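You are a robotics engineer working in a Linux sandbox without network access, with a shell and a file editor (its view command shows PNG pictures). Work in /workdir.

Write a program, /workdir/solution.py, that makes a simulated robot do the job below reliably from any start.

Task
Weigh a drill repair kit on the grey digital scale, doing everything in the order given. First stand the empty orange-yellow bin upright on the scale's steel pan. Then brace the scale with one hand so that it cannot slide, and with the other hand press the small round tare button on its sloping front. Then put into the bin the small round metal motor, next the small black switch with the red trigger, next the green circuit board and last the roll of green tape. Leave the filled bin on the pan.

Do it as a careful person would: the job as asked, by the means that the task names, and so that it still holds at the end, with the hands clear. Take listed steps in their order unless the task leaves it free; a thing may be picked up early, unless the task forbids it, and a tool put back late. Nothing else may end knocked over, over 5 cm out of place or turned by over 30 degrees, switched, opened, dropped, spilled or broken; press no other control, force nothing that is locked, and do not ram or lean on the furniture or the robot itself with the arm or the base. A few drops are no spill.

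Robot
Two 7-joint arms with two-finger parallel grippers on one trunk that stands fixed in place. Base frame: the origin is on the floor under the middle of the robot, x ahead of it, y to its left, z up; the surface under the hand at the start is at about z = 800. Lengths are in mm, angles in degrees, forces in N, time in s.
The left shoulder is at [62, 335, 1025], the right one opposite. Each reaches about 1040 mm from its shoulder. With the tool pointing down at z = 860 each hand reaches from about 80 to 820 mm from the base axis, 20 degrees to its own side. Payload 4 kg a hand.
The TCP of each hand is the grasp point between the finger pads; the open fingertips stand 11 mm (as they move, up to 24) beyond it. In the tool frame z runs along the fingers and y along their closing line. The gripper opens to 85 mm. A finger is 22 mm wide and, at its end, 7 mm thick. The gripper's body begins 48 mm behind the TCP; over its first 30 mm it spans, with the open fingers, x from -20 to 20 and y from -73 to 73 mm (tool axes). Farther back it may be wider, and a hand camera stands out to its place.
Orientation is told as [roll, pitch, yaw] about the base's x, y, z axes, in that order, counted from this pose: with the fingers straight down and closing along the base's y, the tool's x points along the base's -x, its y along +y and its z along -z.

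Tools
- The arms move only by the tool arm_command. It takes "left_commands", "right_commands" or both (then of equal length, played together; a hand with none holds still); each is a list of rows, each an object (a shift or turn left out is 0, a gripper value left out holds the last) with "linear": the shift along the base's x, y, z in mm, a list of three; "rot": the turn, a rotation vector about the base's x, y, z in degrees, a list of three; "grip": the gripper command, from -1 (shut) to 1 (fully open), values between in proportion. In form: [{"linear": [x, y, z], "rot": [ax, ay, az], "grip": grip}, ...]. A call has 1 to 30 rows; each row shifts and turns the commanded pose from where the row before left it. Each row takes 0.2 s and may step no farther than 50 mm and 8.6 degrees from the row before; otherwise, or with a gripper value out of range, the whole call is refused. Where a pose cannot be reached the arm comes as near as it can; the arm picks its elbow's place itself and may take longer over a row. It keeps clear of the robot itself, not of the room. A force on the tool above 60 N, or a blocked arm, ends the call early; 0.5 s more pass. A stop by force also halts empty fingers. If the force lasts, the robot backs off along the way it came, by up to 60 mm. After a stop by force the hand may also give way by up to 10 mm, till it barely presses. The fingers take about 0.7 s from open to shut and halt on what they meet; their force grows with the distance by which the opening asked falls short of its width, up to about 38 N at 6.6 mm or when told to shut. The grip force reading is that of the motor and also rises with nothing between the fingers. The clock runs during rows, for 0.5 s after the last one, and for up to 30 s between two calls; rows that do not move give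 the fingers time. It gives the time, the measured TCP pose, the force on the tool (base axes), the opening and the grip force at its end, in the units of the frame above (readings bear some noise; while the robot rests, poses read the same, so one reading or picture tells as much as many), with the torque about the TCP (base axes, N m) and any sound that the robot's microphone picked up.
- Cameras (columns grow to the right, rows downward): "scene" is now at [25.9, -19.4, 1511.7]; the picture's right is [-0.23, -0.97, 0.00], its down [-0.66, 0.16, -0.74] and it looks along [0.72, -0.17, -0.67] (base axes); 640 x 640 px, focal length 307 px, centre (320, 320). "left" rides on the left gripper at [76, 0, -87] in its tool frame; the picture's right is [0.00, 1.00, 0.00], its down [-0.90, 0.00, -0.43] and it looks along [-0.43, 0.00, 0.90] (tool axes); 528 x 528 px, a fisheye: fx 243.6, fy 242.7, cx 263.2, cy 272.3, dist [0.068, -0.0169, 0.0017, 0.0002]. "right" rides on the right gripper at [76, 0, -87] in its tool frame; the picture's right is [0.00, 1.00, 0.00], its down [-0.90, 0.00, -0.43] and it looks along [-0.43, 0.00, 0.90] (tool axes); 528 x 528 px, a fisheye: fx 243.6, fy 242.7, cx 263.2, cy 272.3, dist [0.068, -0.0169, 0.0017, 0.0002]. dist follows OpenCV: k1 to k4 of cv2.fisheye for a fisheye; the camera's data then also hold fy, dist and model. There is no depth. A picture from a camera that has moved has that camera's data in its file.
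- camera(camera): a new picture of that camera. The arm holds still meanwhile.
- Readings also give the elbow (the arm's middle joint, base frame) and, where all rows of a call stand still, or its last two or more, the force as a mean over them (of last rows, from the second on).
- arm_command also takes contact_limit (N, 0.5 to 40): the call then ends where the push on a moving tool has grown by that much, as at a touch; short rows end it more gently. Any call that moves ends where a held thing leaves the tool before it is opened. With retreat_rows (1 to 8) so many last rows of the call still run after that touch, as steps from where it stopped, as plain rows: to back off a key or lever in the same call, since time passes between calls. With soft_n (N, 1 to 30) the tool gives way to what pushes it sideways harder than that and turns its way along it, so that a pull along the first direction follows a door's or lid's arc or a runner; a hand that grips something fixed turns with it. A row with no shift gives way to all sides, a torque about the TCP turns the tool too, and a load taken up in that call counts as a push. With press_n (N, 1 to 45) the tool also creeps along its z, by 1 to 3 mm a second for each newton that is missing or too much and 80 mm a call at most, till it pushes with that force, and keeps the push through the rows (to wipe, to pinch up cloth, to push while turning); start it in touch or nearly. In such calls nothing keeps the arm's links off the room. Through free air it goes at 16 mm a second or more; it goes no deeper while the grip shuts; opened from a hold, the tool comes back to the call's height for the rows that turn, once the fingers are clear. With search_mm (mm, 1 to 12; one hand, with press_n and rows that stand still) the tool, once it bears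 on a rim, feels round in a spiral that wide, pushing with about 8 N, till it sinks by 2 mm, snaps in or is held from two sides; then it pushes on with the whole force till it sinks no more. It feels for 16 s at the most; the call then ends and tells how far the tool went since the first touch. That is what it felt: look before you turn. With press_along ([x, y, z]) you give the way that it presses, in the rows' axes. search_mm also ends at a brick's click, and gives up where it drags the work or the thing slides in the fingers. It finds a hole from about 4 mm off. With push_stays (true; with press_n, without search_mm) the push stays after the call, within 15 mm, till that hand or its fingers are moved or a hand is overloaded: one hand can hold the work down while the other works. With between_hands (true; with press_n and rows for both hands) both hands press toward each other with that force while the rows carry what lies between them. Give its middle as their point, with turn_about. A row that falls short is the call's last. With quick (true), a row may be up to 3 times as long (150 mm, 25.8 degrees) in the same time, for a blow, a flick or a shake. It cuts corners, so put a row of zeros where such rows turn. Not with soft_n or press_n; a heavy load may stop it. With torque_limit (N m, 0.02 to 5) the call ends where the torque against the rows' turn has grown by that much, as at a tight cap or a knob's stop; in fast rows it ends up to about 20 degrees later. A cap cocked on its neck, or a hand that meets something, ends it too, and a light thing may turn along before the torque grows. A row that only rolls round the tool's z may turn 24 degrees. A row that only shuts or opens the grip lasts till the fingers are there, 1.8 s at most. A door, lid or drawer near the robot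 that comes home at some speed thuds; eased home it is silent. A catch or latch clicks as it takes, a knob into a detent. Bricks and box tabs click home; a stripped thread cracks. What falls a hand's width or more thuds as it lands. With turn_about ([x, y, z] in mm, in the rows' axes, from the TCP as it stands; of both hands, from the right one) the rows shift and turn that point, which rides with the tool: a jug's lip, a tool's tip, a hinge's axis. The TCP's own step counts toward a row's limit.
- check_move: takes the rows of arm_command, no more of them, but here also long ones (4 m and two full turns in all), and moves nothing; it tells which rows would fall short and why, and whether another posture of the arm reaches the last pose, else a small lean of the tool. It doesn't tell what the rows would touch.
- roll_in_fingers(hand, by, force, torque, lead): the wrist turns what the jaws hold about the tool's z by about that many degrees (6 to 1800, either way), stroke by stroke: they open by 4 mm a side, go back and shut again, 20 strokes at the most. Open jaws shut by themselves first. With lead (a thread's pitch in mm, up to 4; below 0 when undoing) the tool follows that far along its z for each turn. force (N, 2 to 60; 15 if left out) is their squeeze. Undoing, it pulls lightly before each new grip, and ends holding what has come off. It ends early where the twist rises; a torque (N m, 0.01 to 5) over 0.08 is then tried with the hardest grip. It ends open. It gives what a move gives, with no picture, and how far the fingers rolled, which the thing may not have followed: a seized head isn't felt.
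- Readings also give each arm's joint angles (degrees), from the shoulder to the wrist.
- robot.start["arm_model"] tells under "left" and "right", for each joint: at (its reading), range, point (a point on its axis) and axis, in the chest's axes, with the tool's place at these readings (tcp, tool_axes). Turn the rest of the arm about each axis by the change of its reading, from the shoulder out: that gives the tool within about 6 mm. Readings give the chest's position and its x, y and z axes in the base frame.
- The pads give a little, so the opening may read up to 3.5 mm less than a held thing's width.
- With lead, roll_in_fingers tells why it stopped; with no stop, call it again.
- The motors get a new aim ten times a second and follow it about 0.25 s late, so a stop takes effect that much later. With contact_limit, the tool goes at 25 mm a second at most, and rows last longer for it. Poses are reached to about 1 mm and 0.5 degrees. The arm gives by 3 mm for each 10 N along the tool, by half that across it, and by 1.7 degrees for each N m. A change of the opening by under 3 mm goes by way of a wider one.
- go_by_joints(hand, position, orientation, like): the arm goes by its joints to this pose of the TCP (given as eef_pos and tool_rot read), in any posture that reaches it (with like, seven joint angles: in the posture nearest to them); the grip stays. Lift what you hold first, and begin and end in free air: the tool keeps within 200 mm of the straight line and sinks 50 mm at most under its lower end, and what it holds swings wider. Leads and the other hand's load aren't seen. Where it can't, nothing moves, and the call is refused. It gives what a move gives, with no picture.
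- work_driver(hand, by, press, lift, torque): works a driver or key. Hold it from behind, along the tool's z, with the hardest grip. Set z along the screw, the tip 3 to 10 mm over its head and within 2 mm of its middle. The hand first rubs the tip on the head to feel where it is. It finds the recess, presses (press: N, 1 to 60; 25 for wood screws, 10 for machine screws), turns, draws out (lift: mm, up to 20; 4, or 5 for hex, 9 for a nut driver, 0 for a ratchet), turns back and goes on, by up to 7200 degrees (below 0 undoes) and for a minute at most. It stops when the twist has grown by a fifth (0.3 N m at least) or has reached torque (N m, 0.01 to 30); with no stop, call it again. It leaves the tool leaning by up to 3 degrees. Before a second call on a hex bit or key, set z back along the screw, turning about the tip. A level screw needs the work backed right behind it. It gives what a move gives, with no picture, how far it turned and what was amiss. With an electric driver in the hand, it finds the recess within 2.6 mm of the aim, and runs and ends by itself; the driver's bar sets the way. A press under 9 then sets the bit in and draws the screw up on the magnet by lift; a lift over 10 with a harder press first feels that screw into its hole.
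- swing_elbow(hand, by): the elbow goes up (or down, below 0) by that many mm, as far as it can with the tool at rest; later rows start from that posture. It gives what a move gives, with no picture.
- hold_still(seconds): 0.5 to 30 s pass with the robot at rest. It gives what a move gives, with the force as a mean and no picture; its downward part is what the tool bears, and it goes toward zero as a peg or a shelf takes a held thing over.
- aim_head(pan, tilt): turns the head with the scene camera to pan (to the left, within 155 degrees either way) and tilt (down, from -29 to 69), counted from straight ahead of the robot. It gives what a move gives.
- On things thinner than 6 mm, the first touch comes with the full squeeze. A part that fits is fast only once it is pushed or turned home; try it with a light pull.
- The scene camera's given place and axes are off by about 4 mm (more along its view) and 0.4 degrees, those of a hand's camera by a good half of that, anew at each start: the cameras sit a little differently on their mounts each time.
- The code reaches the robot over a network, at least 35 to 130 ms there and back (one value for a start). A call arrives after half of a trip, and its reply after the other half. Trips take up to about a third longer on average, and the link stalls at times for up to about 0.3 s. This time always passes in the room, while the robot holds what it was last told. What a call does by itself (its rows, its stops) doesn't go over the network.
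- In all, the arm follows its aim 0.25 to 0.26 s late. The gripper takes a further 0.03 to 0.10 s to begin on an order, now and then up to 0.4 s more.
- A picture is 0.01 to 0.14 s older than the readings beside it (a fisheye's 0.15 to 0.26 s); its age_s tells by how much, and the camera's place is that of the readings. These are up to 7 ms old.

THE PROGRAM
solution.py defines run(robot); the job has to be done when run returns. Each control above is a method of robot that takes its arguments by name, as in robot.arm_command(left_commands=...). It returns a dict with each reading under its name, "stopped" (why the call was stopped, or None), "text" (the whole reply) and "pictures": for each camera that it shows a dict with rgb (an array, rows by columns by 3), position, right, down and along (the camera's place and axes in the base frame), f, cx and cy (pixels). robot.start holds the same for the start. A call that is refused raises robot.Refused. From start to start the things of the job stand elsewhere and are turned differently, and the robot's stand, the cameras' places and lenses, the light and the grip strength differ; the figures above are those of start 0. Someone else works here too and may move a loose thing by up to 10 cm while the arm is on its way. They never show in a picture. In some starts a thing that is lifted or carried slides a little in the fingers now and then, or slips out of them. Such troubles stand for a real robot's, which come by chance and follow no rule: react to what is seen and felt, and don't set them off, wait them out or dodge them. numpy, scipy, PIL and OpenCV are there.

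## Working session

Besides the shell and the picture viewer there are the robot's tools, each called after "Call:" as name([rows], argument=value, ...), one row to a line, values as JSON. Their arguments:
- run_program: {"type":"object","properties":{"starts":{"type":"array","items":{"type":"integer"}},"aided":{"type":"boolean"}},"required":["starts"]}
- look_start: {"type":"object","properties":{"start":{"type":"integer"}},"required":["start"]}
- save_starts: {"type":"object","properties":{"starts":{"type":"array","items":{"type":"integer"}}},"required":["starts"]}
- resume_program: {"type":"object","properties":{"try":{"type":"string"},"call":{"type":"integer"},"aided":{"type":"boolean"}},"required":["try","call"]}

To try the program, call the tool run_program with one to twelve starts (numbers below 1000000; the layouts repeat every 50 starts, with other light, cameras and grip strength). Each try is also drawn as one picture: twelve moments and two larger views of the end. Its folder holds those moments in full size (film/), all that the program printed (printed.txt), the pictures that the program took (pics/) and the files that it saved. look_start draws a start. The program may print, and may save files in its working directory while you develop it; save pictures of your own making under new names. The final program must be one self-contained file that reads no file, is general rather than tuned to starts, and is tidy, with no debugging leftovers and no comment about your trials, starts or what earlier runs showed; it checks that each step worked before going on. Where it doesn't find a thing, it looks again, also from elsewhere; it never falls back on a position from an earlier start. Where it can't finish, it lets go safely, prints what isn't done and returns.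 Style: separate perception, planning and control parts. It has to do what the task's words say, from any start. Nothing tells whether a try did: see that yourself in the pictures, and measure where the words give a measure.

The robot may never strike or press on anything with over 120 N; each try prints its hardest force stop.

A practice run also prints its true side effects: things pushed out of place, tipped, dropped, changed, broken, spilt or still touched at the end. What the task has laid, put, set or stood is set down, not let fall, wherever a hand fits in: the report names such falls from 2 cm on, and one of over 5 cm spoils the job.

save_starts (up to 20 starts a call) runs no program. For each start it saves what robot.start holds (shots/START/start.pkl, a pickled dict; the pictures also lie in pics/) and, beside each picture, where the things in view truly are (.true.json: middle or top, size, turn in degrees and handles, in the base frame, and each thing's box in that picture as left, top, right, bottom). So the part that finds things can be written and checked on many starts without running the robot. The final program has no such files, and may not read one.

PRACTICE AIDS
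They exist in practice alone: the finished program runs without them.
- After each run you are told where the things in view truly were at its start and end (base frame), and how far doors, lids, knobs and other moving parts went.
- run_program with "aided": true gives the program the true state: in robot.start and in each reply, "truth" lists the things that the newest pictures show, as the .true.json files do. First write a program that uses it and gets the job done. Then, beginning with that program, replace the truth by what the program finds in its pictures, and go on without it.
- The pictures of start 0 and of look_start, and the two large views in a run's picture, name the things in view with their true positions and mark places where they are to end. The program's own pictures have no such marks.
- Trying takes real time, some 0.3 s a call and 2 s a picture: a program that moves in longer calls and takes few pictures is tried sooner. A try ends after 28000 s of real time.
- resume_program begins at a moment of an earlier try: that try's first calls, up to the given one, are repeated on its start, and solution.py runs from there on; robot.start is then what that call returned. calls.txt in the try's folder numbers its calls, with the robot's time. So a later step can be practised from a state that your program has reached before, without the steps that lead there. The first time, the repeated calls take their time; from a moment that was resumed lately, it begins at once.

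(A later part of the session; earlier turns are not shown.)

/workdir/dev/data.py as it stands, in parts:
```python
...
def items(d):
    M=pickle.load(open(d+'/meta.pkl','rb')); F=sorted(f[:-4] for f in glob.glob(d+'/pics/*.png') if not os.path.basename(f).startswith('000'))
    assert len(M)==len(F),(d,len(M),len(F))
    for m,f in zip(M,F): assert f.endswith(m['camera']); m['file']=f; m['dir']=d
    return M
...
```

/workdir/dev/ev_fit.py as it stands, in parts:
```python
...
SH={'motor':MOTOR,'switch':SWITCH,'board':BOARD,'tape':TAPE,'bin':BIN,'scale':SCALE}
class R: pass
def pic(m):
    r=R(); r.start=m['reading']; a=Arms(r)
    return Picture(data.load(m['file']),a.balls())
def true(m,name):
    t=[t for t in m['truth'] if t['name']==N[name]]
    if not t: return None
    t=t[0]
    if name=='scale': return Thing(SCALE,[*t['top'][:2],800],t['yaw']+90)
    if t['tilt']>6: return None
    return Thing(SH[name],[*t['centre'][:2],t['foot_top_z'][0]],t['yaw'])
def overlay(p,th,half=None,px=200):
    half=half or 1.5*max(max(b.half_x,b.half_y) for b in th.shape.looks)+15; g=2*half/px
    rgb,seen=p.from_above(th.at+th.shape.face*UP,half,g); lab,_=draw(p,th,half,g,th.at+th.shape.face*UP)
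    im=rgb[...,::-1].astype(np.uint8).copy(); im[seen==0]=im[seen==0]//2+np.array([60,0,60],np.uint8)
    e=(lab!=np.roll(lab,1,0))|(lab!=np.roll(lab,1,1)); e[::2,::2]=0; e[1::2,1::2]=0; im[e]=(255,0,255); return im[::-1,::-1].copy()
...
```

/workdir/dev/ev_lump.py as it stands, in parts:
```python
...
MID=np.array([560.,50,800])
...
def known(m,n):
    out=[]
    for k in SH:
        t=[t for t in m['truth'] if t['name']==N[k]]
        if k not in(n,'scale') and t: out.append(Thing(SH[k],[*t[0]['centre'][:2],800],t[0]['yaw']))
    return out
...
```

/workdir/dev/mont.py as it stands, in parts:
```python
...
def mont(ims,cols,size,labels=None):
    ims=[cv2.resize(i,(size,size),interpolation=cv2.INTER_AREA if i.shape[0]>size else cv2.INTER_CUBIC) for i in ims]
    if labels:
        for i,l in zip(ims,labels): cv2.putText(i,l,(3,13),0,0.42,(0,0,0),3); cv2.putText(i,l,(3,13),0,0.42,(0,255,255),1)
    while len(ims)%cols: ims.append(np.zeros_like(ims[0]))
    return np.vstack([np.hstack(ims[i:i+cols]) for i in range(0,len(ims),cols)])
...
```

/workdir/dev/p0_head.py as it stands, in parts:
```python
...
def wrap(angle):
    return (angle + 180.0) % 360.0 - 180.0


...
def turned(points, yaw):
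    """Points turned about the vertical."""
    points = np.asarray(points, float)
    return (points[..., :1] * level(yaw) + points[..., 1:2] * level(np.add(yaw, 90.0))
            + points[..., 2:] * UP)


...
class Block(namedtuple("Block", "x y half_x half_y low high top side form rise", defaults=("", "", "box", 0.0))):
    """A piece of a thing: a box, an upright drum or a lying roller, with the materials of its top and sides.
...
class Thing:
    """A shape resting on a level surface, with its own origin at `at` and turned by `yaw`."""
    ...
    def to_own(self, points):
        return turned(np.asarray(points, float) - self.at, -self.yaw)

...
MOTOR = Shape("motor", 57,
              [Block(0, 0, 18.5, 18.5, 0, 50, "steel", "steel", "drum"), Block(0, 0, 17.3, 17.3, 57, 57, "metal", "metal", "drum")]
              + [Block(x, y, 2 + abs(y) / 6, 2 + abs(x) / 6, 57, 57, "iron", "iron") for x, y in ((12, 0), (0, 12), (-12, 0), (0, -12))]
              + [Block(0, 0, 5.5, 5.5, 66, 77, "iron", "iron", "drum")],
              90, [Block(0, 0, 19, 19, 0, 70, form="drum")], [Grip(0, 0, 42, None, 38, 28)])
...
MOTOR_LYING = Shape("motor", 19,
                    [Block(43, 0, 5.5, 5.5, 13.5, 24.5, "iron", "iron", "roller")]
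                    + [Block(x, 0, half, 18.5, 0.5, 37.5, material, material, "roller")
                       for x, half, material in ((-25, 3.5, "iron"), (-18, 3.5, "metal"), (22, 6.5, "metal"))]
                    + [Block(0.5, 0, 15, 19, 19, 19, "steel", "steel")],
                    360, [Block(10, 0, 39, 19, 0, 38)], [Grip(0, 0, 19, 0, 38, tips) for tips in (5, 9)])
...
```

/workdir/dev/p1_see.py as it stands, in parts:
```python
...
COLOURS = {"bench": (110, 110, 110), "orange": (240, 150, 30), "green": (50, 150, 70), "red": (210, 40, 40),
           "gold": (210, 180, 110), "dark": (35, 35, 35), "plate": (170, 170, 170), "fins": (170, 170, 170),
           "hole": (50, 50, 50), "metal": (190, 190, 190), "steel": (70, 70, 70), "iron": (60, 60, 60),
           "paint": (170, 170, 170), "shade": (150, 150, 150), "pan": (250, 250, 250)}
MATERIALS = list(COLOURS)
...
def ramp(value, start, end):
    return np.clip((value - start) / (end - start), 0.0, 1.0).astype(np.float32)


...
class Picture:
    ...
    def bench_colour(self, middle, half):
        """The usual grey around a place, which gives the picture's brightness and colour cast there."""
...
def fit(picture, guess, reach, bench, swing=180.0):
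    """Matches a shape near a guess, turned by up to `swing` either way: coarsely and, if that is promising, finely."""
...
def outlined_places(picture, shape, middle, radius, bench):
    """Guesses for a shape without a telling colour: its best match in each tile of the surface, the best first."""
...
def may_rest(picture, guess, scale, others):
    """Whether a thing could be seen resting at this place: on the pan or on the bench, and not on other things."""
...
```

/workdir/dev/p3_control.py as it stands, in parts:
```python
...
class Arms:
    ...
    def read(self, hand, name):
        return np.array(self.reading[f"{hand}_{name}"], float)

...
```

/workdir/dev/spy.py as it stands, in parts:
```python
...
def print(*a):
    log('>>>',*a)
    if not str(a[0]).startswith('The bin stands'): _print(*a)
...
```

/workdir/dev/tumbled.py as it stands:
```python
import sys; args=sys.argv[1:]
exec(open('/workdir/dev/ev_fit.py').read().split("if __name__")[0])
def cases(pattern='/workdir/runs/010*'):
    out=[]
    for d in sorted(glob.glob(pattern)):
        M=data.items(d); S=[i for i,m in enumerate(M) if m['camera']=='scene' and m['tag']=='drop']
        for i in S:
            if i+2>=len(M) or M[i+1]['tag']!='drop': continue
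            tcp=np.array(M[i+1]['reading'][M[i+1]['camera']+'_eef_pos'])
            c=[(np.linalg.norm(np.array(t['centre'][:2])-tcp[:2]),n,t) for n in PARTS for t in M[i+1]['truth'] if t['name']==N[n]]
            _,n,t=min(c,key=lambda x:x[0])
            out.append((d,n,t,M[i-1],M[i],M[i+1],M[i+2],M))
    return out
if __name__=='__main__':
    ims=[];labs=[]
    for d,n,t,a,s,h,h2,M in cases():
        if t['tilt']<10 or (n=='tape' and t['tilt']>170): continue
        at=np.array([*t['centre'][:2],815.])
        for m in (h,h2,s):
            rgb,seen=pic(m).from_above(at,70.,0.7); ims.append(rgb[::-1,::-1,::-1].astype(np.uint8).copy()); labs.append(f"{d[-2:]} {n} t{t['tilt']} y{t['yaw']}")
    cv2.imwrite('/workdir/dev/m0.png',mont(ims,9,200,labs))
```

View /workdir/dev/m0.png

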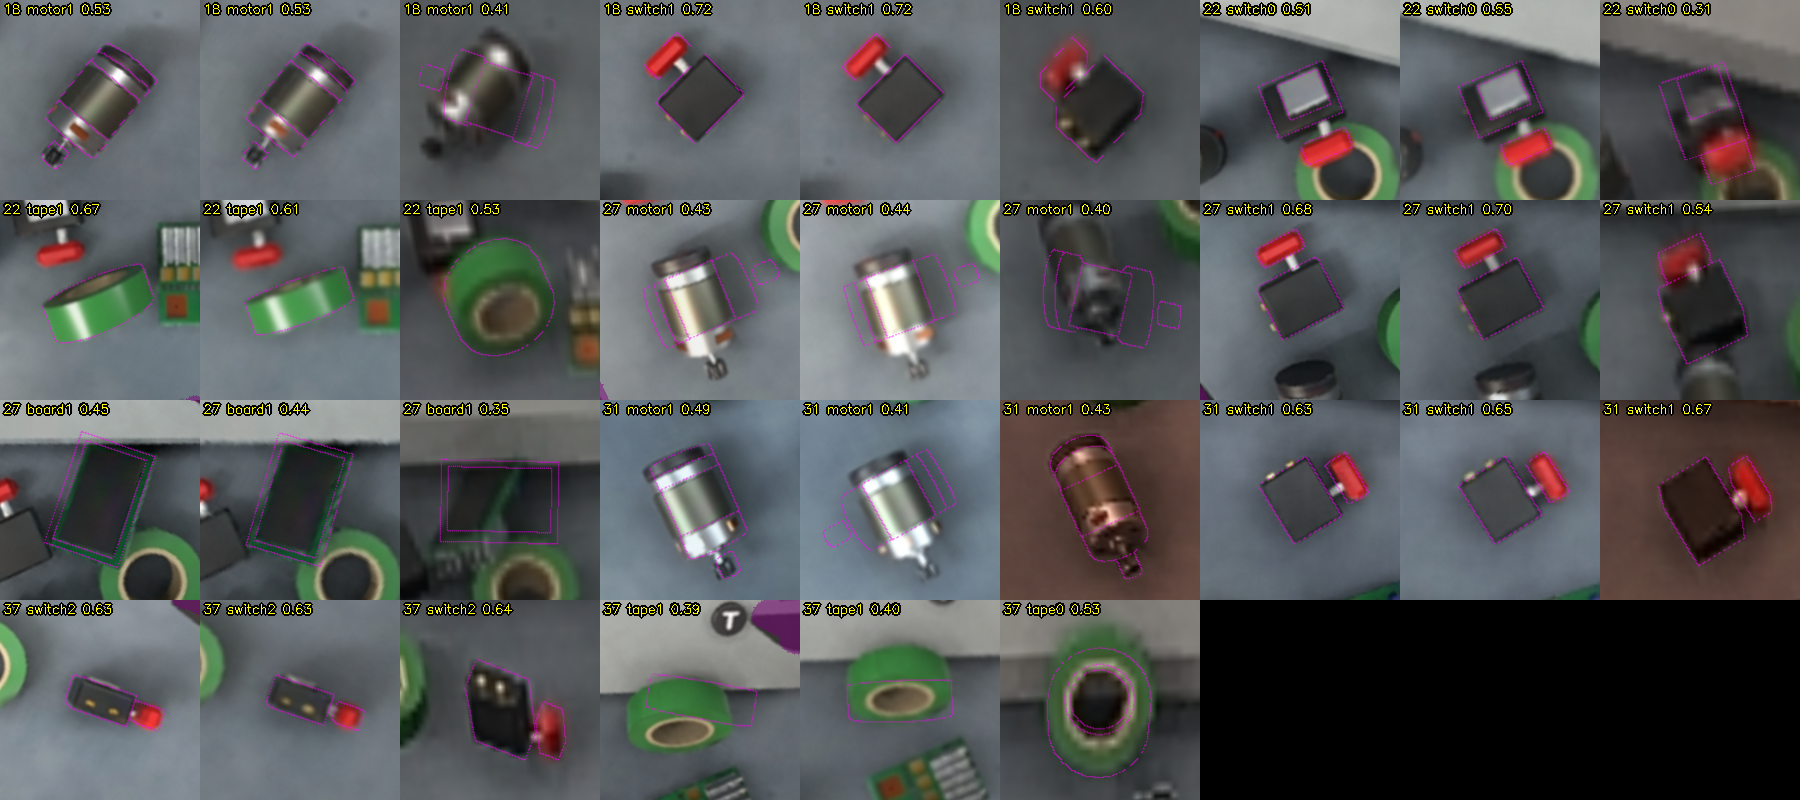

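```bash
cd /workdir && export OMP_NUM_THREADS=1 OPENBLAS_NUM_THREADS=1 && cat > dev/ev_lying.py <<'E'
import sys
exec(open('/workdir/dev/tumbled.py').read().split("if __name__=='__main__':\n    ims")[0])
YAW={'18':143,'27':-164,'31':-154}
C=[(d[-2:],np.array([*t['centre'][:2],800.]),[pic(m) for m in (a,h,h2,s)]) for d,n,t,a,s,h,h2,M in cases() if n=='motor' and t['tilt']>80]
if __name__=='__main__':
    ims=[];labs=[]
    for k,at,P in C:
        for p in P:
            b=p.bench_colour(at,200); f=fit(p,Thing(MOTOR_LYING,at,YAW[k]),8,b,10)
            print(k,np.round(f.at-at),round(f.yaw),round(f.score,2),f.terms,np.round(f.to_own(p.eye)))
            ims.append(overlay(p,f,56,400)); labs.append(f'{k} {f.score:.2f}')
    cv2.imwrite('/workdir/dev/m0.png',mont(ims,4,400,labs))
E
python3 dev/ev_lying.py
```

```text
18 [1. 4. 0.] 142 0.49 {'edges': 0.29, 'bench': 0.79, 'metal': 0.81, 'steel': 0.85, 'iron': 0.84} [-230.  -35.  314.]
18 [2. 3. 0.] 141 0.54 {'edges': 0.35, 'bench': 0.9, 'metal': 0.77, 'steel': 0.88, 'iron': 0.77} [  8. -56. 225.]
18 [2. 3. 0.] 141 0.53 {'edges': 0.33, 'bench': 0.89, 'metal': 0.8, 'steel': 0.92, 'iron': 0.82} [ 11. -51. 356.]
18 [-2. -8.  0.] 131 0.36 {'edges': 0.17, 'bench': 0.55, 'metal': 0.91, 'steel': 0.93, 'iron': 0.77} [234. 324. 708.]
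27 [ 2. -2.  0.] -168 0.4 {'edges': 0.21, 'bench': 0.65, 'metal': 0.86, 'steel': 0.81, 'iron': 0.75} [-70.  72. 271.]
27 [ 2. -7.  0.] -173 0.32 {'edges': 0.13, 'bench': 0.71, 'metal': 0.84, 'steel': 0.83, 'iron': 0.7} [-39. -22. 231.]
27 [ 0. -8.  0.] -176 0.36 {'edges': 0.16, 'bench': 0.73, 'metal': 0.84, 'steel': 0.84, 'iron': 0.75} [-38. -26. 364.]
27 [5. 8. 0.] -158 0.43 {'edges': 0.22, 'bench': 0.81, 'metal': 0.92, 'steel': 0.91, 'iron': 0.75} [558. -89. 708.]
31 [ 1. -2.  0.] -152 0.43 {'edges': 0.23, 'bench': 0.61, 'metal': 0.9, 'steel': 0.93, 'iron': 0.75} [-287.  161.  297.]
31 [ 2. -7.  0.] -157 0.48 {'edges': 0.29, 'bench': 0.78, 'metal': 0.89, 'steel': 0.78, 'iron': 0.73} [ -7.  53. 225.]
31 [  2. -11.   0.] -163 0.41 {'edges': 0.2, 'bench': 0.75, 'metal': 0.89, 'steel': 0.85, 'iron': 0.77} [-13.  47. 353.]
31 [2. 0. 0.] -155 0.42 {'edges': 0.22, 'bench': 0.88, 'metal': 0.85, 'steel': 0.92, 'iron': 0.63} [372.   8. 708.]
```

View /workdir/dev/m0.png

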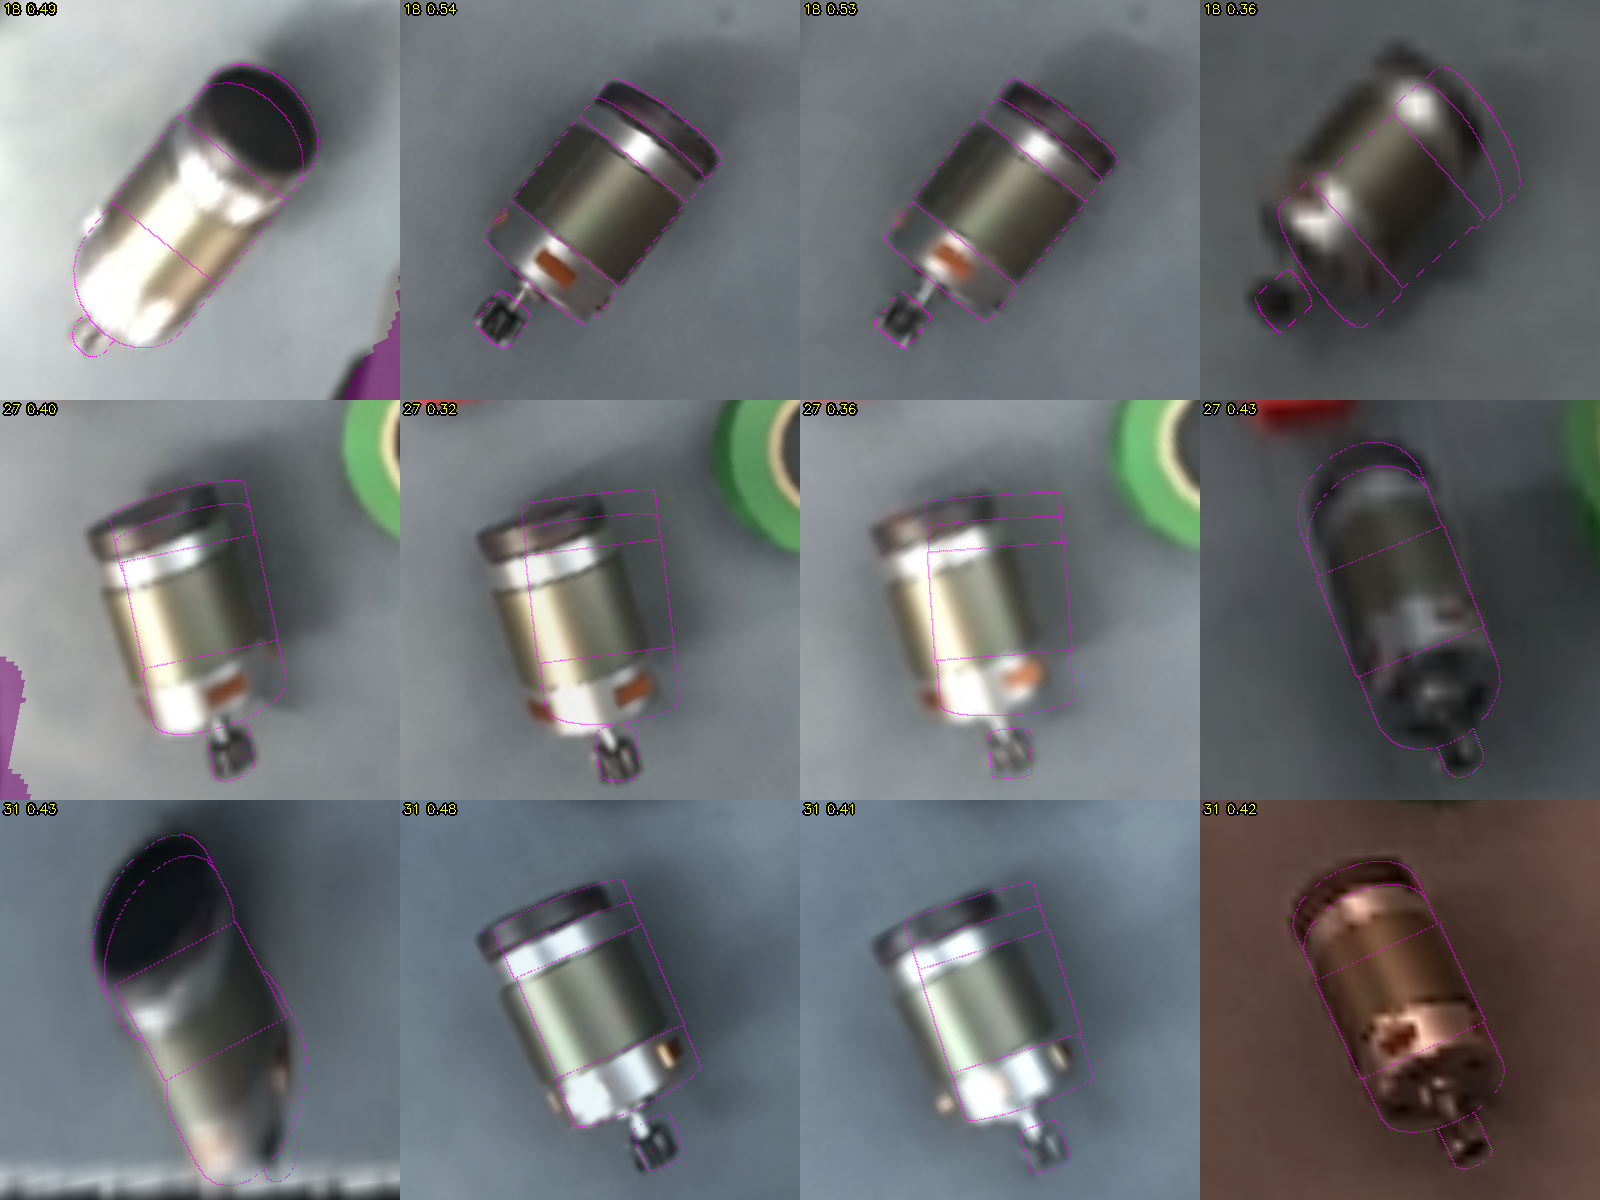

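```bash
cd /workdir && export OMP_NUM_THREADS=1 OPENBLAS_NUM_THREADS=1 && cat > dev/ev_lying2.py <<'E'
import sys
exec(open('/workdir/dev/ev_lying.py').read().split("if __name__=='__main__':\n    ims=[]")[0])
def add(name,col):
    COLOURS[name]=col; MATERIALS.append(name)
add('sleeve',(115,115,115)); add('ring',(150,150,150)); add('cap',(40,40,40)); add('shine',(170,170,170))
_mm=material_maps
def material_maps(rgb,bench,steep,soft):
    m=_mm(rgb,bench,steep,soft); light=rgb.mean(axis=2)/bench.mean()
    m['sleeve']=m['steel']; m['ring']=m['metal']; m['cap']=ramp(light,1.0,0.65); m['shine']=ramp(light,0.7,1.3)
    return m
def R(x,h,r,m): return Block(x,0,h,r,19-r,19+r,m,m,'roller')
def F(x,h,r,m,z=30): return Block(x,0,h,r,z,z,m,m)
V={'a':MOTOR_LYING.looks,
 'b':[R(0,28,18.5,'sleeve'),R(-25,3.5,18,'cap'),R(43,5.5,5.5,'cap')],
 'c':[R(0,28,18.5,'sleeve'),R(-25,3.5,18,'cap'),F(-18,3.5,13,'shine',35),F(22,6.5,13,'shine',35),R(43,5.5,5.5,'cap')],
 'd':[R(0,28,18.5,'sleeve'),R(-25,3.5,18,'dark'),R(43,5.5,5.5,'iron')],
 'e':[R(0,28,18.5,'sleeve'),R(-25,3.5,18,'cap'),F(-18,3.5,13,'ring',35),R(43,5.5,5.5,'iron')],
 'f':[R(0,28,18.5,'steel'),R(-25,3.5,18,'cap'),F(-18,3.5,13,'shine',35),F(22,6.5,13,'shine',35),R(43,5.5,5.5,'iron')],
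 'g':[R(0,28,18.5,'sleeve'),R(-25,3.5,18,'cap'),F(-18,3.5,13,'shine',35),F(22,6.5,13,'shine',35),R(43,5.5,5.5,'iron')],
 'h':[R(0,28,18.5,'sleeve'),R(-25,3.5,18,'iron'),F(-18,3.5,13,'metal',35),F(22,6.5,13,'metal',35),R(43,5.5,5.5,'iron')],
 'i':[R(0,28,18.5,'sleeve'),R(-25,3.5,18,'dark'),F(-18,3.5,13,'metal',35),R(43,5.5,5.5,'iron')],
}
for v,looks in V.items():
    sh=MOTOR_LYING._replace(looks=looks); o=[]
    for k,at,P in C:
        for p in P:
            b=p.bench_colour(at,200); f=fit(p,Thing(sh,at,7),30,b); e=turned(f.at-at,-YAW[k])
            o.append(f'{f.score:.2f}({e[0]:.0f},{e[1]:.0f},{wrap(f.yaw-YAW[k]):.0f})')
    print(v,' '.join(o))
E
python3 dev/ev_lying2.py
```

```text
a 0.48(1,-4,-1) 0.53(-0,-4,-1) 0.53(0,-4,-1) 0.40(-8,10,-70) 0.40(-2,1,-3) 0.44(2,1,96) 0.44(0,-1,93) 0.43(-7,-6,5) 0.37(-27,4,-129) 0.48(1,7,-4) 0.39(8,5,88) 0.42(-2,1,-4)
b 0.52(-7,-5,-4) 0.52(-0,-4,-3) 0.57(-1,-4,-1) 0.44(2,14,-23) 0.58(-1,-2,1) 0.46(2,3,-4) 0.47(1,2,-4) 0.43(1,-4,178) 0.59(-4,4,-1) 0.50(1,9,-9) 0.56(1,3,-1) 0.41(6,1,178)
c 0.50(2,-5,-3) 0.44(-0,-4,-2) 0.45(0,-3,-3) 0.36(-2,-2,-3) 0.49(-1,-3,2) 0.51(2,-2,3) 0.53(1,-4,2) 0.40(-6,-3,3) 0.50(-2,2,-1) 0.52(1,2,-1) 0.50(2,4,-1) 0.39(-4,1,-2)
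d 0.44(-28,3,3) 0.50(-0,-4,-3) 0.56(-1,-4,-1) 0.43(2,14,-23) 0.57(-1,-2,1) 0.45(2,3,-4) 0.47(1,2,-4) 0.42(5,-11,-173) 0.60(-4,4,-1) 0.49(1,9,-9) 0.54(1,2,-3) 0.38(6,1,179)
e 0.43(-26,3,2) 0.53(1,-4,-2) 0.57(0,-4,-2) 0.45(-1,9,-15) 0.57(-0,-3,2) 0.58(2,-2,2) 0.56(1,-4,2) 0.37(2,-11,-173) 0.57(-3,3,-1) 0.54(1,2,0) 0.52(2,3,-3) 0.35(-13,4,6)
f 0.52(2,-5,-1) 0.48(-0,-4,-2) 0.49(0,-4,-1) 0.43(-2,-2,-3) 0.47(-1,-2,1) 0.51(2,-2,2) 0.50(1,-4,1) 0.47(-7,-5,3) 0.51(-2,2,-1) 0.48(1,7,-6) 0.50(1,3,-2) 0.44(-4,0,-2)
g 0.48(2,-5,-3) 0.44(-0,-4,-2) 0.45(0,-3,-3) 0.36(-2,-2,-3) 0.50(-1,-3,2) 0.51(2,-2,2) 0.53(1,-4,2) 0.40(-6,-3,3) 0.51(-2,2,-1) 0.51(1,2,-1) 0.49(2,4,-1) 0.38(-4,1,-2)
h 0.50(2,-5,-3) 0.48(-0,-4,-2) 0.49(0,-3,-3) 0.38(-2,-2,-3) 0.50(-1,-2,1) 0.53(2,-2,2) 0.52(1,-3,1) 0.44(-6,-3,3) 0.51(-2,2,-1) 0.52(1,2,-1) 0.51(2,4,-1) 0.39(-4,1,-2)
i 0.43(-26,3,2) 0.53(1,-4,-2) 0.56(0,-4,-2) 0.44(-1,9,-15) 0.57(-0,-3,2) 0.58(2,-2,2) 0.56(1,-4,2) 0.37(1,-3,-176) 0.56(-3,3,-1) 0.53(1,2,0) 0.51(2,3,-3) 0.32(-13,4,6)
```

View /workdir/start0/pics/000_scene.png

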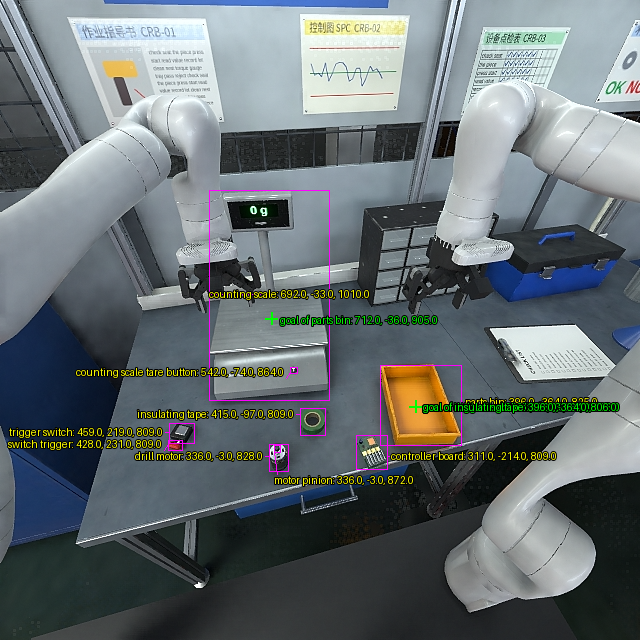

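```bash
cd /workdir && cat dev/data.py dev/mont.py dev/ctx.py; ls runs/009_start10 runs/009_start10/pics | head -80; python3 dev/ctx.py 009_start2 1 200 | cut -c1-170 | head -170
```

```text
import pickle,glob,json,numpy as np,cv2,os
def items(d):
    M=pickle.load(open(d+'/meta.pkl','rb')); F=sorted(f[:-4] for f in glob.glob(d+'/pics/*.png') if not os.path.basename(f).startswith('000'))
    assert len(M)==len(F),(d,len(M),len(F))
    for m,f in zip(M,F): assert f.endswith(m['camera']); m['file']=f; m['dir']=d
    return M
def load(path):
    d=json.load(open(path+'.json')); d['rgb']=cv2.imread(path+'.png')[...,::-1].copy(); return d
import sys,cv2,numpy as np,glob,pickle
sys.path.insert(0,'/workdir/dev')
import data
def mont(ims,cols,size,labels=None):
    ims=[cv2.resize(i,(size,size),interpolation=cv2.INTER_AREA if i.shape[0]>size else cv2.INTER_CUBIC) for i in ims]
    if labels:
        for i,l in zip(ims,labels): cv2.putText(i,l,(3,13),0,0.42,(0,0,0),3); cv2.putText(i,l,(3,13),0,0.42,(0,255,255),1)
    while len(ims)%cols: ims.append(np.zeros_like(ims[0]))
    return np.vstack([np.hstack(ims[i:i+cols]) for i in range(0,len(ims),cols)])
if __name__=='__main__':
    d=sys.argv[1]; cols=int(sys.argv[2]); size=int(sys.argv[3]); M={m['n']:m for m in data.items(d)}
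    ms=[M[int(n)] for n in sys.argv[4:]]
    cv2.imwrite('/workdir/dev/m0.png',mont([cv2.imread(m['file']+'.png') for m in ms],cols,size,[f"{m['n']} {m['tag'][-24:]}" for m in ms]))
import sys,re
d=sys.argv[1]; a,b=int(sys.argv[2]),int(sys.argv[3]); cur=0
for l in open(f'/workdir/runs/{d}/log.txt'):
    m=re.match(r'(\d+) ',l)
    if m: cur=int(m.group(1))
    if a<=cur<=b:
        l=l.rstrip().replace('put_into_bin/','').replace('stand_bin_on_pan','sbp')
        if len(sys.argv)<5: l=re.sub(r' q \[[^\]]*\]','',l)
        print(l.replace(' (left hand)','').replace(' (right hand)','').replace('the force on the tool changed by as much as','F')[:200])
runs/009_start10:
calls.txt
film
film.png
log.txt
meta.pkl
pics
printed.txt
solution.py

runs/009_start10/pics:
000_left.json
000_left.png
000_right.json
000_right.png
000_scene.json
000_scene.png
006_scene.json
006_scene.png
009_right.json
009_right.png
011_scene.json
011_scene.png
016_right.json
016_right.png
018_right.json
018_right.png
027_scene.json
027_scene.png
033_right.json
033_right.png
037_scene.json
037_scene.png
038_scene.json
038_scene.png
043_right.json
043_right.png
049_right.json
049_right.png
060_scene.json
060_scene.png
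065_right.json
065_right.png
068_right.json
068_right.png
072_right.json
072_right.png
074_right.json
074_right.png
082_right.json
082_right.png
085_right.json
085_right.png
087_right.json
087_right.png
093_right.json
093_right.png
095_right.json
095_right.png
101_right.json
101_right.png
105_right.json
105_right.png
107_right.json
107_right.png
113_right.json
113_right.png
115_right.json
115_right.png
121_right.json
121_right.png
125_right.json
125_right.png
127_right.json
127_right.png
133_right.json
133_right.png
135_right.json
135_right.png
140_right.json
1 survey/go_by_joints L t 7.1 [329.7, 370.1, 1200.0] [0, 15, 165] F [0.8, 0.1, 0.6] op 85.2
2 survey/go_by_joints R t 13.3 [329.6, -370.2, 1199.8] [0, 15, -165] F [-0.5, 0.1, -0.8] op 85.2
3 survey/locate/views/aim_head R t 14.5 [329.7, -370.0, 1199.8] [0, 15, -165] F [0.6, 0.6, -0.1] op 85.2
4 survey/locate/views PIC scene  bin:[565, -196, 825] y-173.0 t0 pan:[750, 268, 905] y-90.0 tNone button:[586, 208, 864] yNone tNone now-0.0 motor:[454, 330, 828] y-58.0 
      note bin 0 [ 567. -193.  800.] 7 s0.73 err [1.6 2.9] -180 t0
      note tape 0 [523.  35. 800.] 0 s0.65 err [1.8 5. ] 28 t0
      note board 0 [410. -28. 800.] 95 s0.52 err [1.5 2.3] 2 t0
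      note switch 0 [463. 401. 800.] -117 s0.52 err [-1.3  6.8] -2 t0
5 survey/locate/views PIC left
6 survey/locate/views PIC right
      note motor 0 [453. 333. 800.] -30 s0.55 err [-1.4  2.8] 28 t0
7 survey/travel/go/follow L t 34.1 [551.8, 272.3, 1059.0] [0, 35, -180] F [-0.8, 0.4, 0.4] op 85.2
8 survey PIC left
9 sbp/check_scale/aim_head R t 35.6 [329.8, -370.0, 1199.8] [0, 15, -165] F [-0.7, -0.3, 0.0] op 85.2
10 sbp/check_scale PIC scene
11 sbp/pick/travel/set_opening L t 38.6 [551.6, 272.2, 1059.1] [0, 35, -180] F [0.0, -0.1, 0.1] op 26.9
12 sbp/pick/travel/go/follow L t 41.7 [557.2, -124.5, 922.4] [0, 0, -173] F [0.1, -0.5, 0.8] op 26.9
13 sbp/pick/aim PIC left
      note bin 0 [ 565. -195.  800.] 6 s0.80 err [0.5 0.6] 179 t0
14 sbp/pick/follow L t 43.6 [559.0, -126.0, 888.1] [0, 0, -174] F [-0.1, -0.1, 0.5] op 26.9
15 sbp/pick/aim PIC left
      note bin 0 [ 567. -195.  800.] 6 s0.77 err [1.6 0.6] 179 t0
16 sbp/pick/feel_toward L t 47.3 [558.2, -127.3, 846.4] [0, 0, -174] F [-0.2, 0.6, -0.3] op 26.9
17 sbp/pick/set_opening L t 48.5 [558.1, -127.3, 846.4] [0, 0, -174] F [-0.9, 0.2, -0.5] op 2.6
18 sbp/lift/shift L t 49.8 [557.4, -127.1, 871.5] [0, 0, -174] F [0.4, 0.3, -0.7] op 2.6
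19 sbp/hover/go/follow L t 54.5 [685.1, 271.9, 1025.8] [0, 0, -96] F [-0.7, 0.1, -1.0] op 2.6
20 sbp/check_scale/aim_head R t 55.6 [329.8, -370.1, 1199.7] [0, 15, -165] F [0.4, -0.3, 0.8] op 85.2
21 sbp/check_scale PIC scene  bin:[753, 263, 1005] y-96.0 t0
22 sbp/_setdown/set_down/spy/feel_toward L t 61.7 [686.2, 272.0, 951.4] [0, 0, -96] F [0.0, -0.2, -0.2] op 2.6 stopped in row 25: F was asked; the
      SET bin True [ 1.3  0.2 -0.1]
23 sbp/_setdown/set_down/release/set_opening L t 63.0 [686.1, 272.1, 951.3] [0, 0, -96] F [-0.5, 0.0, 1.0] op 27.1
24 sbp/_setdown/set_down/release/shift L t 64.4 [686.5, 270.9, 1026.1] [0, 0, -96] F [-0.1, 0.6, -0.6] op 27.1
      note bin 0 [753. 265. 905.] 84 s0.00 err [0.  2.1] -180 t0
25 sbp/view_bin/go/follow L t 68.8 [695.6, 171.3, 1050.4] [0, 0, -120] F [0.4, -0.5, 0.3] op 27.1
26 sbp/view_bin PIC left  bin:[754, 265, 930] y-96.0 t0
      note bin 0 [754. 265. 905.] 84 s0.78 err [0.2 0.1] -180 t0
27 tare/park/go/follow L t 73.2 [329.2, 370.1, 1198.5] [-1, 15, 165] F [0.3, 0.2, 0.1] op 27.1
28 tare/park/go_by_joints L t 77.3 [329.7, 370.4, 1199.8] [0, 15, 165] F [0.2, 1.2, -0.2] op 27.1
29 tare/check_scale/aim_head R t 78.5 [329.7, -370.1, 1199.8] [0, 15, -165] F [-0.7, -1.1, -0.6] op 85.2
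30 tare/check_scale PIC scene
31 tare PIC scene
32 tare/set_opening L t 84.1 [329.6, 370.3, 1200.0] [0, 15, 165] F [-0.1, 0.3, -0.7] op 0.0
33 tare/set_opening R t 85.7 [329.7, -370.1, 1199.8] [0, 15, -165] F [0.3, 0.4, 0.1] op 0.1
34 tare/go/follow R t 90.5 [545.7, 205.2, 938.6] [0, 28, -150] F [-0.4, -0.2, 0.0] op 0.1
35 tare/button_offset PIC right
36 tare/go/follow L t 93.6 [570.3, 380.0, 921.6] [0, 0, 179] F [0.0, -0.9, 0.6] op 0.0
37 tare/feel_toward L t 97.1 [570.9, 382.2, 882.9] [0, 0, 179] F [-0.2, 0.1, 1.0] op 0.0 stopped in row 14: F was asked; the
38 tare/push L t 99.7 [570.6, 382.2, 882.6] [0, 0, 179] F [-5.1, 0.0, 15.4] op 0.0
39 tare/button_offset PIC right
40 tare/follow R t 101.3 [561.2, 208.7, 907.1] [0, 28, -150] F [-0.5, -0.1, 0.9] op 0.1
41 tare/feel_toward R t 104.1 [573.6, 209.7, 884.6] [0, 28, -150] F [-1.2, 1.1, 1.3] op 0.1 stopped in row 10: F was asked; the heard: click
42 tare/push R t 105.9 [574.2, 209.6, 883.4] [0, 28, -150] F [-6.2, -2.3, 5.4] op 0.1
43 tare/shift R t 107.3 [551.8, 209.6, 922.1] [0, 28, -150] F [0.3, 0.6, -0.3] op 0.1
44 tare/wait R t 109.4 [552.0, 209.5, 922.0] [0, 28, -150] F [-0.9, 0.1, 0.6] op 0.1
45 tare/shift L t 110.7 [570.5, 382.4, 923.8] [0, 0, 179] F [-0.7, -0.2, 0.1] op 0.0
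46 tare/park/go/follow L t 113.7 [330.0, 367.9, 1200.1] [0, 15, 165] F [0.3, -0.2, 0.5] op 0.0
47 tare/park/go/follow R t 118.5 [328.2, -368.6, 1200.0] [0, 15, -165] F [0.0, -0.2, 0.2] op 0.1
48 tare PIC scene  button:[587, 208, 864] yNone tNone now-0.0
49 pick/travel/set_opening L t 133.6 [330.3, 367.8, 1199.8] [0, 15, 165] F [0.1, 1.5, 0.2] op 62.3
50 pick/travel/go/follow L t 136.2 [449.5, 334.9, 927.1] [0, 10, -135] F [-0.4, -0.3, -0.5] op 62.3
51 pick/aim PIC left
      note motor 0 [454. 331. 800.] -30 s0.60 err [0.1 0.5] 28 t0
52 pick/follow L t 137.8 [453.4, 328.1, 908.9] [0, 10, -135] F [-0.2, 0.4, -0.2] op 62.3
53 pick/aim PIC left
      note motor 0 [454. 331. 800.] -30 s0.61 err [0.1 0.5] 28 t0
54 pick/feel_toward L t 142.3 [454.5, 328.4, 853.2] [0, 10, -135] F [1.1, 0.1, 0.2] op 62.3
55 pick/set_opening L t 143.6 [454.5, 328.5, 853.3] [0, 10, -135] F [-1.2, 0.0, 0.4] op 37.3
56 lift/shift L t 144.8 [453.9, 329.0, 878.4] [0, 10, -135] F [0.7, -0.7, -1.8] op 37.3
57 lay_in_bin/go/follow L t 148.1 [690.1, 244.1, 1049.9] [0, 10, -163] F [0.3, 0.0, -2.7] op 37.3
58 lay_in_bin PIC left  motor:[691, 245, 1024] y-85.0 t1
      note bin 0 [755. 264. 905.] 84 s0.74 err [ 1.3 -1. ] -180 t0
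59 lay_in_bin/hover/go/follow L t 150.5 [723.7, 320.8, 1034.8] [0, 10, -163] F [-0.2, 1.2, -2.6] op 37.3
60 lay_in_bin PIC left  motor:[724, 321, 1010] y-85.0 t0
61 lay_in_bin/_setdown/set_down/spy/feel_toward L t 156.5 [723.7, 320.7, 961.5] [0, 10, -163] F [-0.1, -0.1, -2.5] op 37.3 stopped in row 23: F was asked; the
      SET motor True [-0.7  0.7  1.1]
62 lay_in_bin/_setdown/set_down/release/set_opening L t 157.5 [723.8, 321.8, 961.5] [0, 10, -163] F [-0.3, 0.4, 0.2] op 48.8
63 lay_in_bin/_setdown/set_down/release/shift L t 159.0 [723.2, 321.1, 1036.2] [0, 10, -163] F [-0.3, -0.8, -0.5] op 48.8
      note motor 0 [726. 321. 908.] -58 s0.00 err [ 2.2 -0.4] 27 t0
64 confirm_in_bin/view_bin/go/follow L t 160.5 [691.1, 245.7, 1051.3] [0, 10, -163] F [0.0, 0.6, -0.8] op 48.8
65 confirm_in_bin/view_bin PIC left  motor:[724, 321, 936] y-85.0 t0
      note bin 0 [755. 264. 905.] 84 s0.77 err [ 1.3 -1. ] -180 t0
      note motor 0 [725. 320. 908.] -58 s0.71 err [ 1.4 -1.2] 27 t0
      note motor 0 [725. 320. 908.] -58 s0.71 err [ 1.4 -1.2] 27 t0
66 pick/travel/set_opening L t 173.9 [691.2, 245.7, 1051.0] [0, 10, -163] F [-0.1, -0.3, 0.4] op 66.5
67 pick/travel/go/follow L t 176.4 [460.0, 394.7, 904.7] [0, 20, -117] F [0.3, -1.2, 0.2] op 66.5
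68 pick/aim PIC left
      note switch 0 [464. 395. 800.] -117 s0.67 err [-0.5  1. ] -2 t0
69 pick/follow L t 178.1 [461.0, 389.4, 859.3] [0, 20, -116] F [-0.4, 0.3, -0.1] op 66.5
70 pick/aim PIC left
      note switch 0 [464. 395. 800.] -115 s0.65 err [-0.5  1. ] -0 t0
71 pick/feel_toward L t 181.0 [460.0, 388.5, 829.4] [0, 20, -116] F [0.1, -0.3, 0.3] op 66.5
72 pick/set_opening L t 182.8 [459.9, 389.0, 829.3] [0, 20, -117] F [0.6, -0.1, 0.4] op 42.1
73 lift/shift L t 184.0 [460.7, 388.9, 852.6] [0, 20, -116] F [0.3, -0.4, -0.6] op 42.1
74 lay_in_bin/go/follow L t 187.5 [668.5, 272.9, 1051.4] [0, 20, 175] F [0.3, 0.0, -0.6] op 42.1
75 lay_in_bin PIC left  switch:[675, 272, 1031] y175.0 t1
      note bin 0 [755. 264. 905.] 84 s0.74 err [ 1.3 -1. ] -180 t0
      note motor 0 [725. 321. 908.] -58 s0.71 err [ 1.4 -0.4] 27 t0
76 lay_in_bin/hover/go/follow L t 190.7 [797.1, 304.2, 1012.1] [0, 20, 174] F [0.0, 0.8, 0.5] op 42.1
77 lay_in_bin PIC left  switch:[804, 304, 992] y175.0 t0
78 lay_in_bin/_setdown/set_down/spy/feel_toward L t 196.9 [796.8, 304.4, 937.4] [0, 20, 174] F [0.1, -1.1, -0.1] op 42.1 stopped in row 24: F was asked; the
      SET switch True [ 0.9 -0.7  0.6]
79 lay_in_bin/_setdown/set_down/release/set_opening L t 197.9 [796.8, 304.4, 937.3] [0, 20, 174] F [0.3, -0.6, -0.4] op 51.9
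80 lay_in_bin/_setdown/set_down/release/shift L t 199.4 [796.3, 305.1, 1011.6] [0, 20, 174] F [0.2, -0.7, -0.6] op 51.9
      note switch 0 [802. 305. 908.] 174 s0.00 err [-2.   0.5] -1 t0
81 confirm_in_bin/view_bin/go/follow L t 201.2 [670.0, 271.6, 1049.5] [0, 20, 174] F [-0.6, -0.2, -0.5] op 51.9
82 confirm_in_bin/view_bin PIC left  switch:[803, 304, 917] y175.0 t0
      note bin 0 [755. 264. 905.] 84 s0.76 err [ 1.3 -1. ] -180 t0
      note motor 0 [725. 321. 908.] -58 s0.70 err [ 1.4 -0.4] 27 t0
      note switch 0 [805. 303. 908.] 174 s0.59 err [ 1.6 -1.2] -1 t0
      note switch 0 [805. 303. 908.] 174 s0.59 err [ 1.6 -1.2] -1 t0
83 pick/travel/set_opening L t 209.7 [670.3, 271.6, 1049.7] [0, 20, 175] F [0.7, -0.5, -0.7] op 64.0
84 pick/travel/go/follow L t 213.0 [410.7, -41.4, 906.0] [0, 20, 95] F [1.1, 0.0, 0.5] op 64.0
85 pick/aim PIC left
      note board 0 [408. -32. 800.] 93 s0.62 err [-0.2 -1.9] -0 t0
86 pick/follow L t 214.9 [406.4, -43.3, 856.1] [0, 20, 92] F [0.6, 0.7, 0.4] op 64.0
87 pick/aim PIC left
      note board 0 [407. -31. 800.] 93 s0.60 err [-1.  -1.1] -0 t0
88 pick/feel_toward L t 217.6 [409.3, -43.9, 832.4] [0, 20, 92] F [-0.2, 0.3, -0.4] op 64.0
89 pick/set_opening L t 218.8 [409.2, -44.9, 832.4] [0, 20, 92] F [-0.3, 0.4, -0.8] op 40.1
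90 lift/shift L t 220.1 [408.8, -43.9, 857.6] [0, 20, 92] F [0.2, -1.2, -0.1] op 40.1
91 lay_in_bin/go/follow L t 226.0 [714.5, 187.2, 1049.1] [0, 20, -118] F [0.4, 0.5, -0.4] op 40.1
92 lay_in_bin PIC left  board:[708, 174, 1026] y-118.0 t1
      note bin 0 [754. 265. 905.] 84 s0.75 err [0.2 0.1] -180 t0
      note motor 0 [725. 322. 908.] -58 s0.67 err [1.  0.7] 27 t0
      note switch 0 [803. 305. 908.] 173 s0.61 err [0.5 0.8] -2 t0
93 lay_in_bin/hover/go/follow L t 229.0 [734.8, 263.8, 1014.6] [0, 20, -118] F [-0.5, 0.0, 0.1] op 40.1
94 lay_in_bin PIC left  board:[728, 250, 991] y-118.0 t0
95 lay_in_bin/_setdown/set_down/spy/feel_toward L t 235.2 [735.2, 264.1, 940.6] [0, 20, -118] F [-0.3, 0.6, 0.1] op 40.1 stopped in row 24: F was asked; the
      SET board True [ 1.4 -0.7  1.6]
96 lay_in_bin/_setdown/set_down/release/set_opening L t 236.2 [734.4, 264.3, 940.0] [0, 20, -118] F [0.5, 0.6, 0.0] op 50.2
97 lay_in_bin/_setdown/set_down/release/shift L t 237.7 [733.9, 265.2, 1015.6] [0, 20, -118] F [-0.3, -0.4, -0.3] op 50.2
      note board 0 [728. 253. 908.] -118 s0.00 err [-0.3  3.2] -0 t0
98 confirm_in_bin/view_bin/go/follow L t 239.2 [712.3, 189.3, 1049.2] [0, 20, -118] F [0.0, -1.2, -0.7] op 50.2
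99 confirm_in_bin/view_bin PIC left  board:[728, 251, 917] y-118.0 t0
      note bin 0 [755. 266. 905.] 84 s0.75 err [1.3 1.2] -180 t0
      note motor 0 [725. 323. 908.] -58 s0.66 err [0.6 1.9] 27 t0
      note switch 0 [804. 306. 908.] 173 s0.63 err [0.8 1.9] -2 t0
      note board 0 [729. 253. 908.] -118 s0.51 err [0.8 2.5] -0 t0
      note board 0 [729. 253. 908.] -118 s0.51 err [0.8 2.5] -0 t0
100 pick/travel/set_opening L t 246.4 [712.5, 189.7, 1049.5] [0, 20, -118] F [-0.7, -0.1, 0.0] op 85.7
101 pick/travel/go/follow L t 251.1 [524.5, 40.7, 899.7] [0, 20, 90] F [-1.0, -0.1, -0.6] op 85.7
102 pick/aim PIC left
      note tape 0 [520.  28. 800.] 0 s0.73 err [-1.5 -1.7] 28 t0
103 pick/follow L t 252.8 [519.4, 32.1, 854.1] [0, 20, 90] F [0.8, 0.1, -0.4] op 85.7
104 pick/aim PIC left
      note tape 0 [520.  28. 800.] 0 s0.72 err [-0.7 -1.7] 28 t0
105 pick/feel_toward L t 255.4 [521.1, 32.7, 825.5] [0, 20, 90] F [-1.4, 0.0, -0.2] op 85.7
106 pick/set_opening L t 257.2 [521.4, 32.8, 825.5] [0, 20, 90] F [0.3, 0.4, -0.6] op 62.1
107 lift/shift L t 258.4 [520.8, 33.1, 851.1] [0, 20, 90] F [0.4, -0.2, -0.5] op 62.1
108 lay_in_bin/go/follow L t 262.4 [669.3, 272.9, 1048.8] [0, 20, 174] F [-0.3, -0.5, -0.1] op 62.1
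109 lay_in_bin PIC left  tape:[672, 273, 1033] y56.0 t0
      note bin 0 [755. 264. 905.] 84 s0.74 err [ 1.3 -1. ] -180 t0
      note motor 0 [725. 321. 908.] -58 s0.70 err [ 1.3 -0.4] 27 t0
      note switch 0 [805. 304. 908.] 174 s0.60 err [ 1.7 -0.4] -1 t0
      note board 0 [730. 251. 908.] -118 s0.50 err [1.6 0.2] -0 t0
110 lay_in_bin/hover/go/follow L t 265.9 [775.4, 222.0, 1008.8] [0, 20, 174] F [-0.5, -0.2, 0.0] op 62.1
111 lay_in_bin PIC left  tape:[778, 222, 993] y56.0 t0
112 lay_in_bin/_setdown/set_down/spy/feel_toward L t 271.9 [775.1, 222.4, 933.9] [0, 20, 174] F [0.1, 0.6, 0.5] op 62.1 stopped in row 23: F was asked; the
      SET tape True [0.3 1.3 0.9]
113 lay_in_bin/_setdown/set_down/release/set_opening L t 272.9 [775.1, 222.0, 933.8] [0, 20, 174] F [-0.3, -0.3, -0.6] op 71.4
114 lay_in_bin/_setdown/set_down/release/shift L t 274.4 [774.0, 222.3, 1009.2] [0, 20, 174] F [-0.6, -0.1, -0.2] op 71.4
      note tape 0 [780. 221. 908.] 84 s0.00 err [ 1.5 -1.3] 28 t0
115 confirm_in_bin/view_bin/go/follow L t 276.2 [671.3, 274.3, 1050.4] [0, 20, 175] F [0.1, -0.2, -0.1] op 71.4
116 confirm_in_bin/view_bin PIC left  tape:[778, 222, 917] y56.0 t0
      note bin 0 [755. 264. 905.] 84 s0.74 err [ 1.3 -1. ] -180 t0
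      note motor 0 [725. 320. 908.] -58 s0.69 err [ 1.3 -1.2] 27 t0
      note switch 0 [805. 304. 908.] 174 s0.60 err [ 1.7 -0.4] -1 t0
      note board 0 [730. 250. 908.] -118 s0.42 err [ 1.6 -0.6] -0 t0
      note tape 0 [780. 221. 908.] 84 s0.68 err [ 1.5 -1.3] 28 t0
      note tape 0 [780. 221. 908.] 84 s0.68 err [ 1.5 -1.3] 28 t0
```

```bash
cd /workdir && export OMP_NUM_THREADS=1 OPENBLAS_NUM_THREADS=1 && cat > dev/ev_lying3.py <<'E'
import sys
exec(open('/workdir/dev/ev_lying2.py').read().split("for v,looks in V.items()")[0].replace("cases()","cases()"))
exec(open('/workdir/dev/ev_lump.py').read().split("if __name__=='__main__':\n    for")[0].split("\n",2)[2])
V['j']=[R(0,28,18.5,'steel'),R(-25,3.5,18,'dark'),F(-18,3.5,13,'metal',35),F(22,6.5,13,'metal',35),R(43,5.5,5.5,'iron')]
for v in args:
  sh=MOTOR_LYING._replace(looks=V[v])
  for d,n,t,a,s,h,h2,M in cases():
    if n!='motor': continue
    sc=true(M[0],'scale'); at=np.array([*t['centre'][:2],800]); others=known(s,n); line=''
    if t['tilt']<10: others.append(Thing(MOTOR,at,0))
    for m in (a,s,h2):
        p=pic(m); b=p.bench_colour(MID,680); t0=time.time()
        G=[g for g in outlined_places(p,sh,MID,680,b) if may_rest(p,g,sc,others)][:6]; t1=time.time()
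        Fs=[fit(p,g,30,b) for g in G]; Fs=[f for f in Fs if may_rest(p,f,sc,others)]
        ok=[(i,round(f.score,2)) for i,f in enumerate(Fs) if np.linalg.norm(f.at-at)<20]; bad=max([f for f in Fs if np.linalg.norm(f.at-at)>=45],key=lambda f:f.score,default=None)
        line+=f" | {ok[:1]} false {bad and round(bad.score,2)} {bad and np.round(sc.to_own(bad.at)[:2])} {t1-t0:.0f}s"
    print(v,d[-2:],int(t['tilt']),line,flush=True)
E
(python3 dev/ev_lying3.py f e > dev/a.txt &  python3 dev/ev_lying3.py h j > dev/b.txt; wait); cat dev/a.txt dev/b.txt; grep -h -B1 -i "left the tool" runs/00[789]*/log.txt | cut -c1-150
```

```text
114 put_into_bin/pick/set_opening L t 185.2 [393.7, 435.7, 824.9] [0, 20, -92] F [-0.2, 0.8, -0.5] op 62.0 q [37, 35, 51, 128, -16, 25, -65] 
115 put_into_bin/carry_and_set/shift L t 187.4 [392.9, 435.8, 850.0] [0, 20, -92] F [-0.8, 0.6, -0.1] op 0.0 q [40, 32, 56, 127, -13, 30, -66] stopped
--
61 put_into_bin/lift/shift R t 149.2 [450.7, 309.7, 878.5] [0, 27, -68] F [0.2, 0.0, -2.2] op 37.3 q [44, 63, -14, 41, -12, 65, 66] 
62 put_into_bin/lay_in_bin/go/follow R t 153.1 [680.1, 45.9, 999.8] [0, 27, -152] F [0.5, -1.0, -0.1] op 0.2 q [40, 41, 16, 62, -13, 51, 4] stopped inTraceback (most recent call last):
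  File "/workdir/dev/ev_lying3.py", line 12, in <module>
    p=pic(m); b=p.bench_colour(MID,680); t0=time.time()
  File "<string>", line 9, in pic
TypeError: R() missing 4 required positional arguments: 'x', 'h', 'r', and 'm'
Traceback (most recent call last):
  File "/workdir/dev/ev_lying3.py", line 12, in <module>
    p=pic(m); b=p.bench_colour(MID,680); t0=time.time()
  File "<string>", line 9, in pic
TypeError: R() missing 4 required positional arguments: 'x', 'h', 'r', and 'm'
```

```bash
cd /workdir && export OMP_NUM_THREADS=1 OPENBLAS_NUM_THREADS=1 && sed -i 's/class R: pass/class _R: pass/; s/r=R(); r.start/r=_R(); r.start/' dev/ev_fit.py && (python3 dev/ev_lying3.py f e > dev/a.txt &  python3 dev/ev_lying3.py h j > dev/b.txt; wait); cat dev/a.txt dev/b.txt
```

```text
Still running in the background as job /tmp/bash_jobs.1000/f14c68657155 (pid 3781).
```

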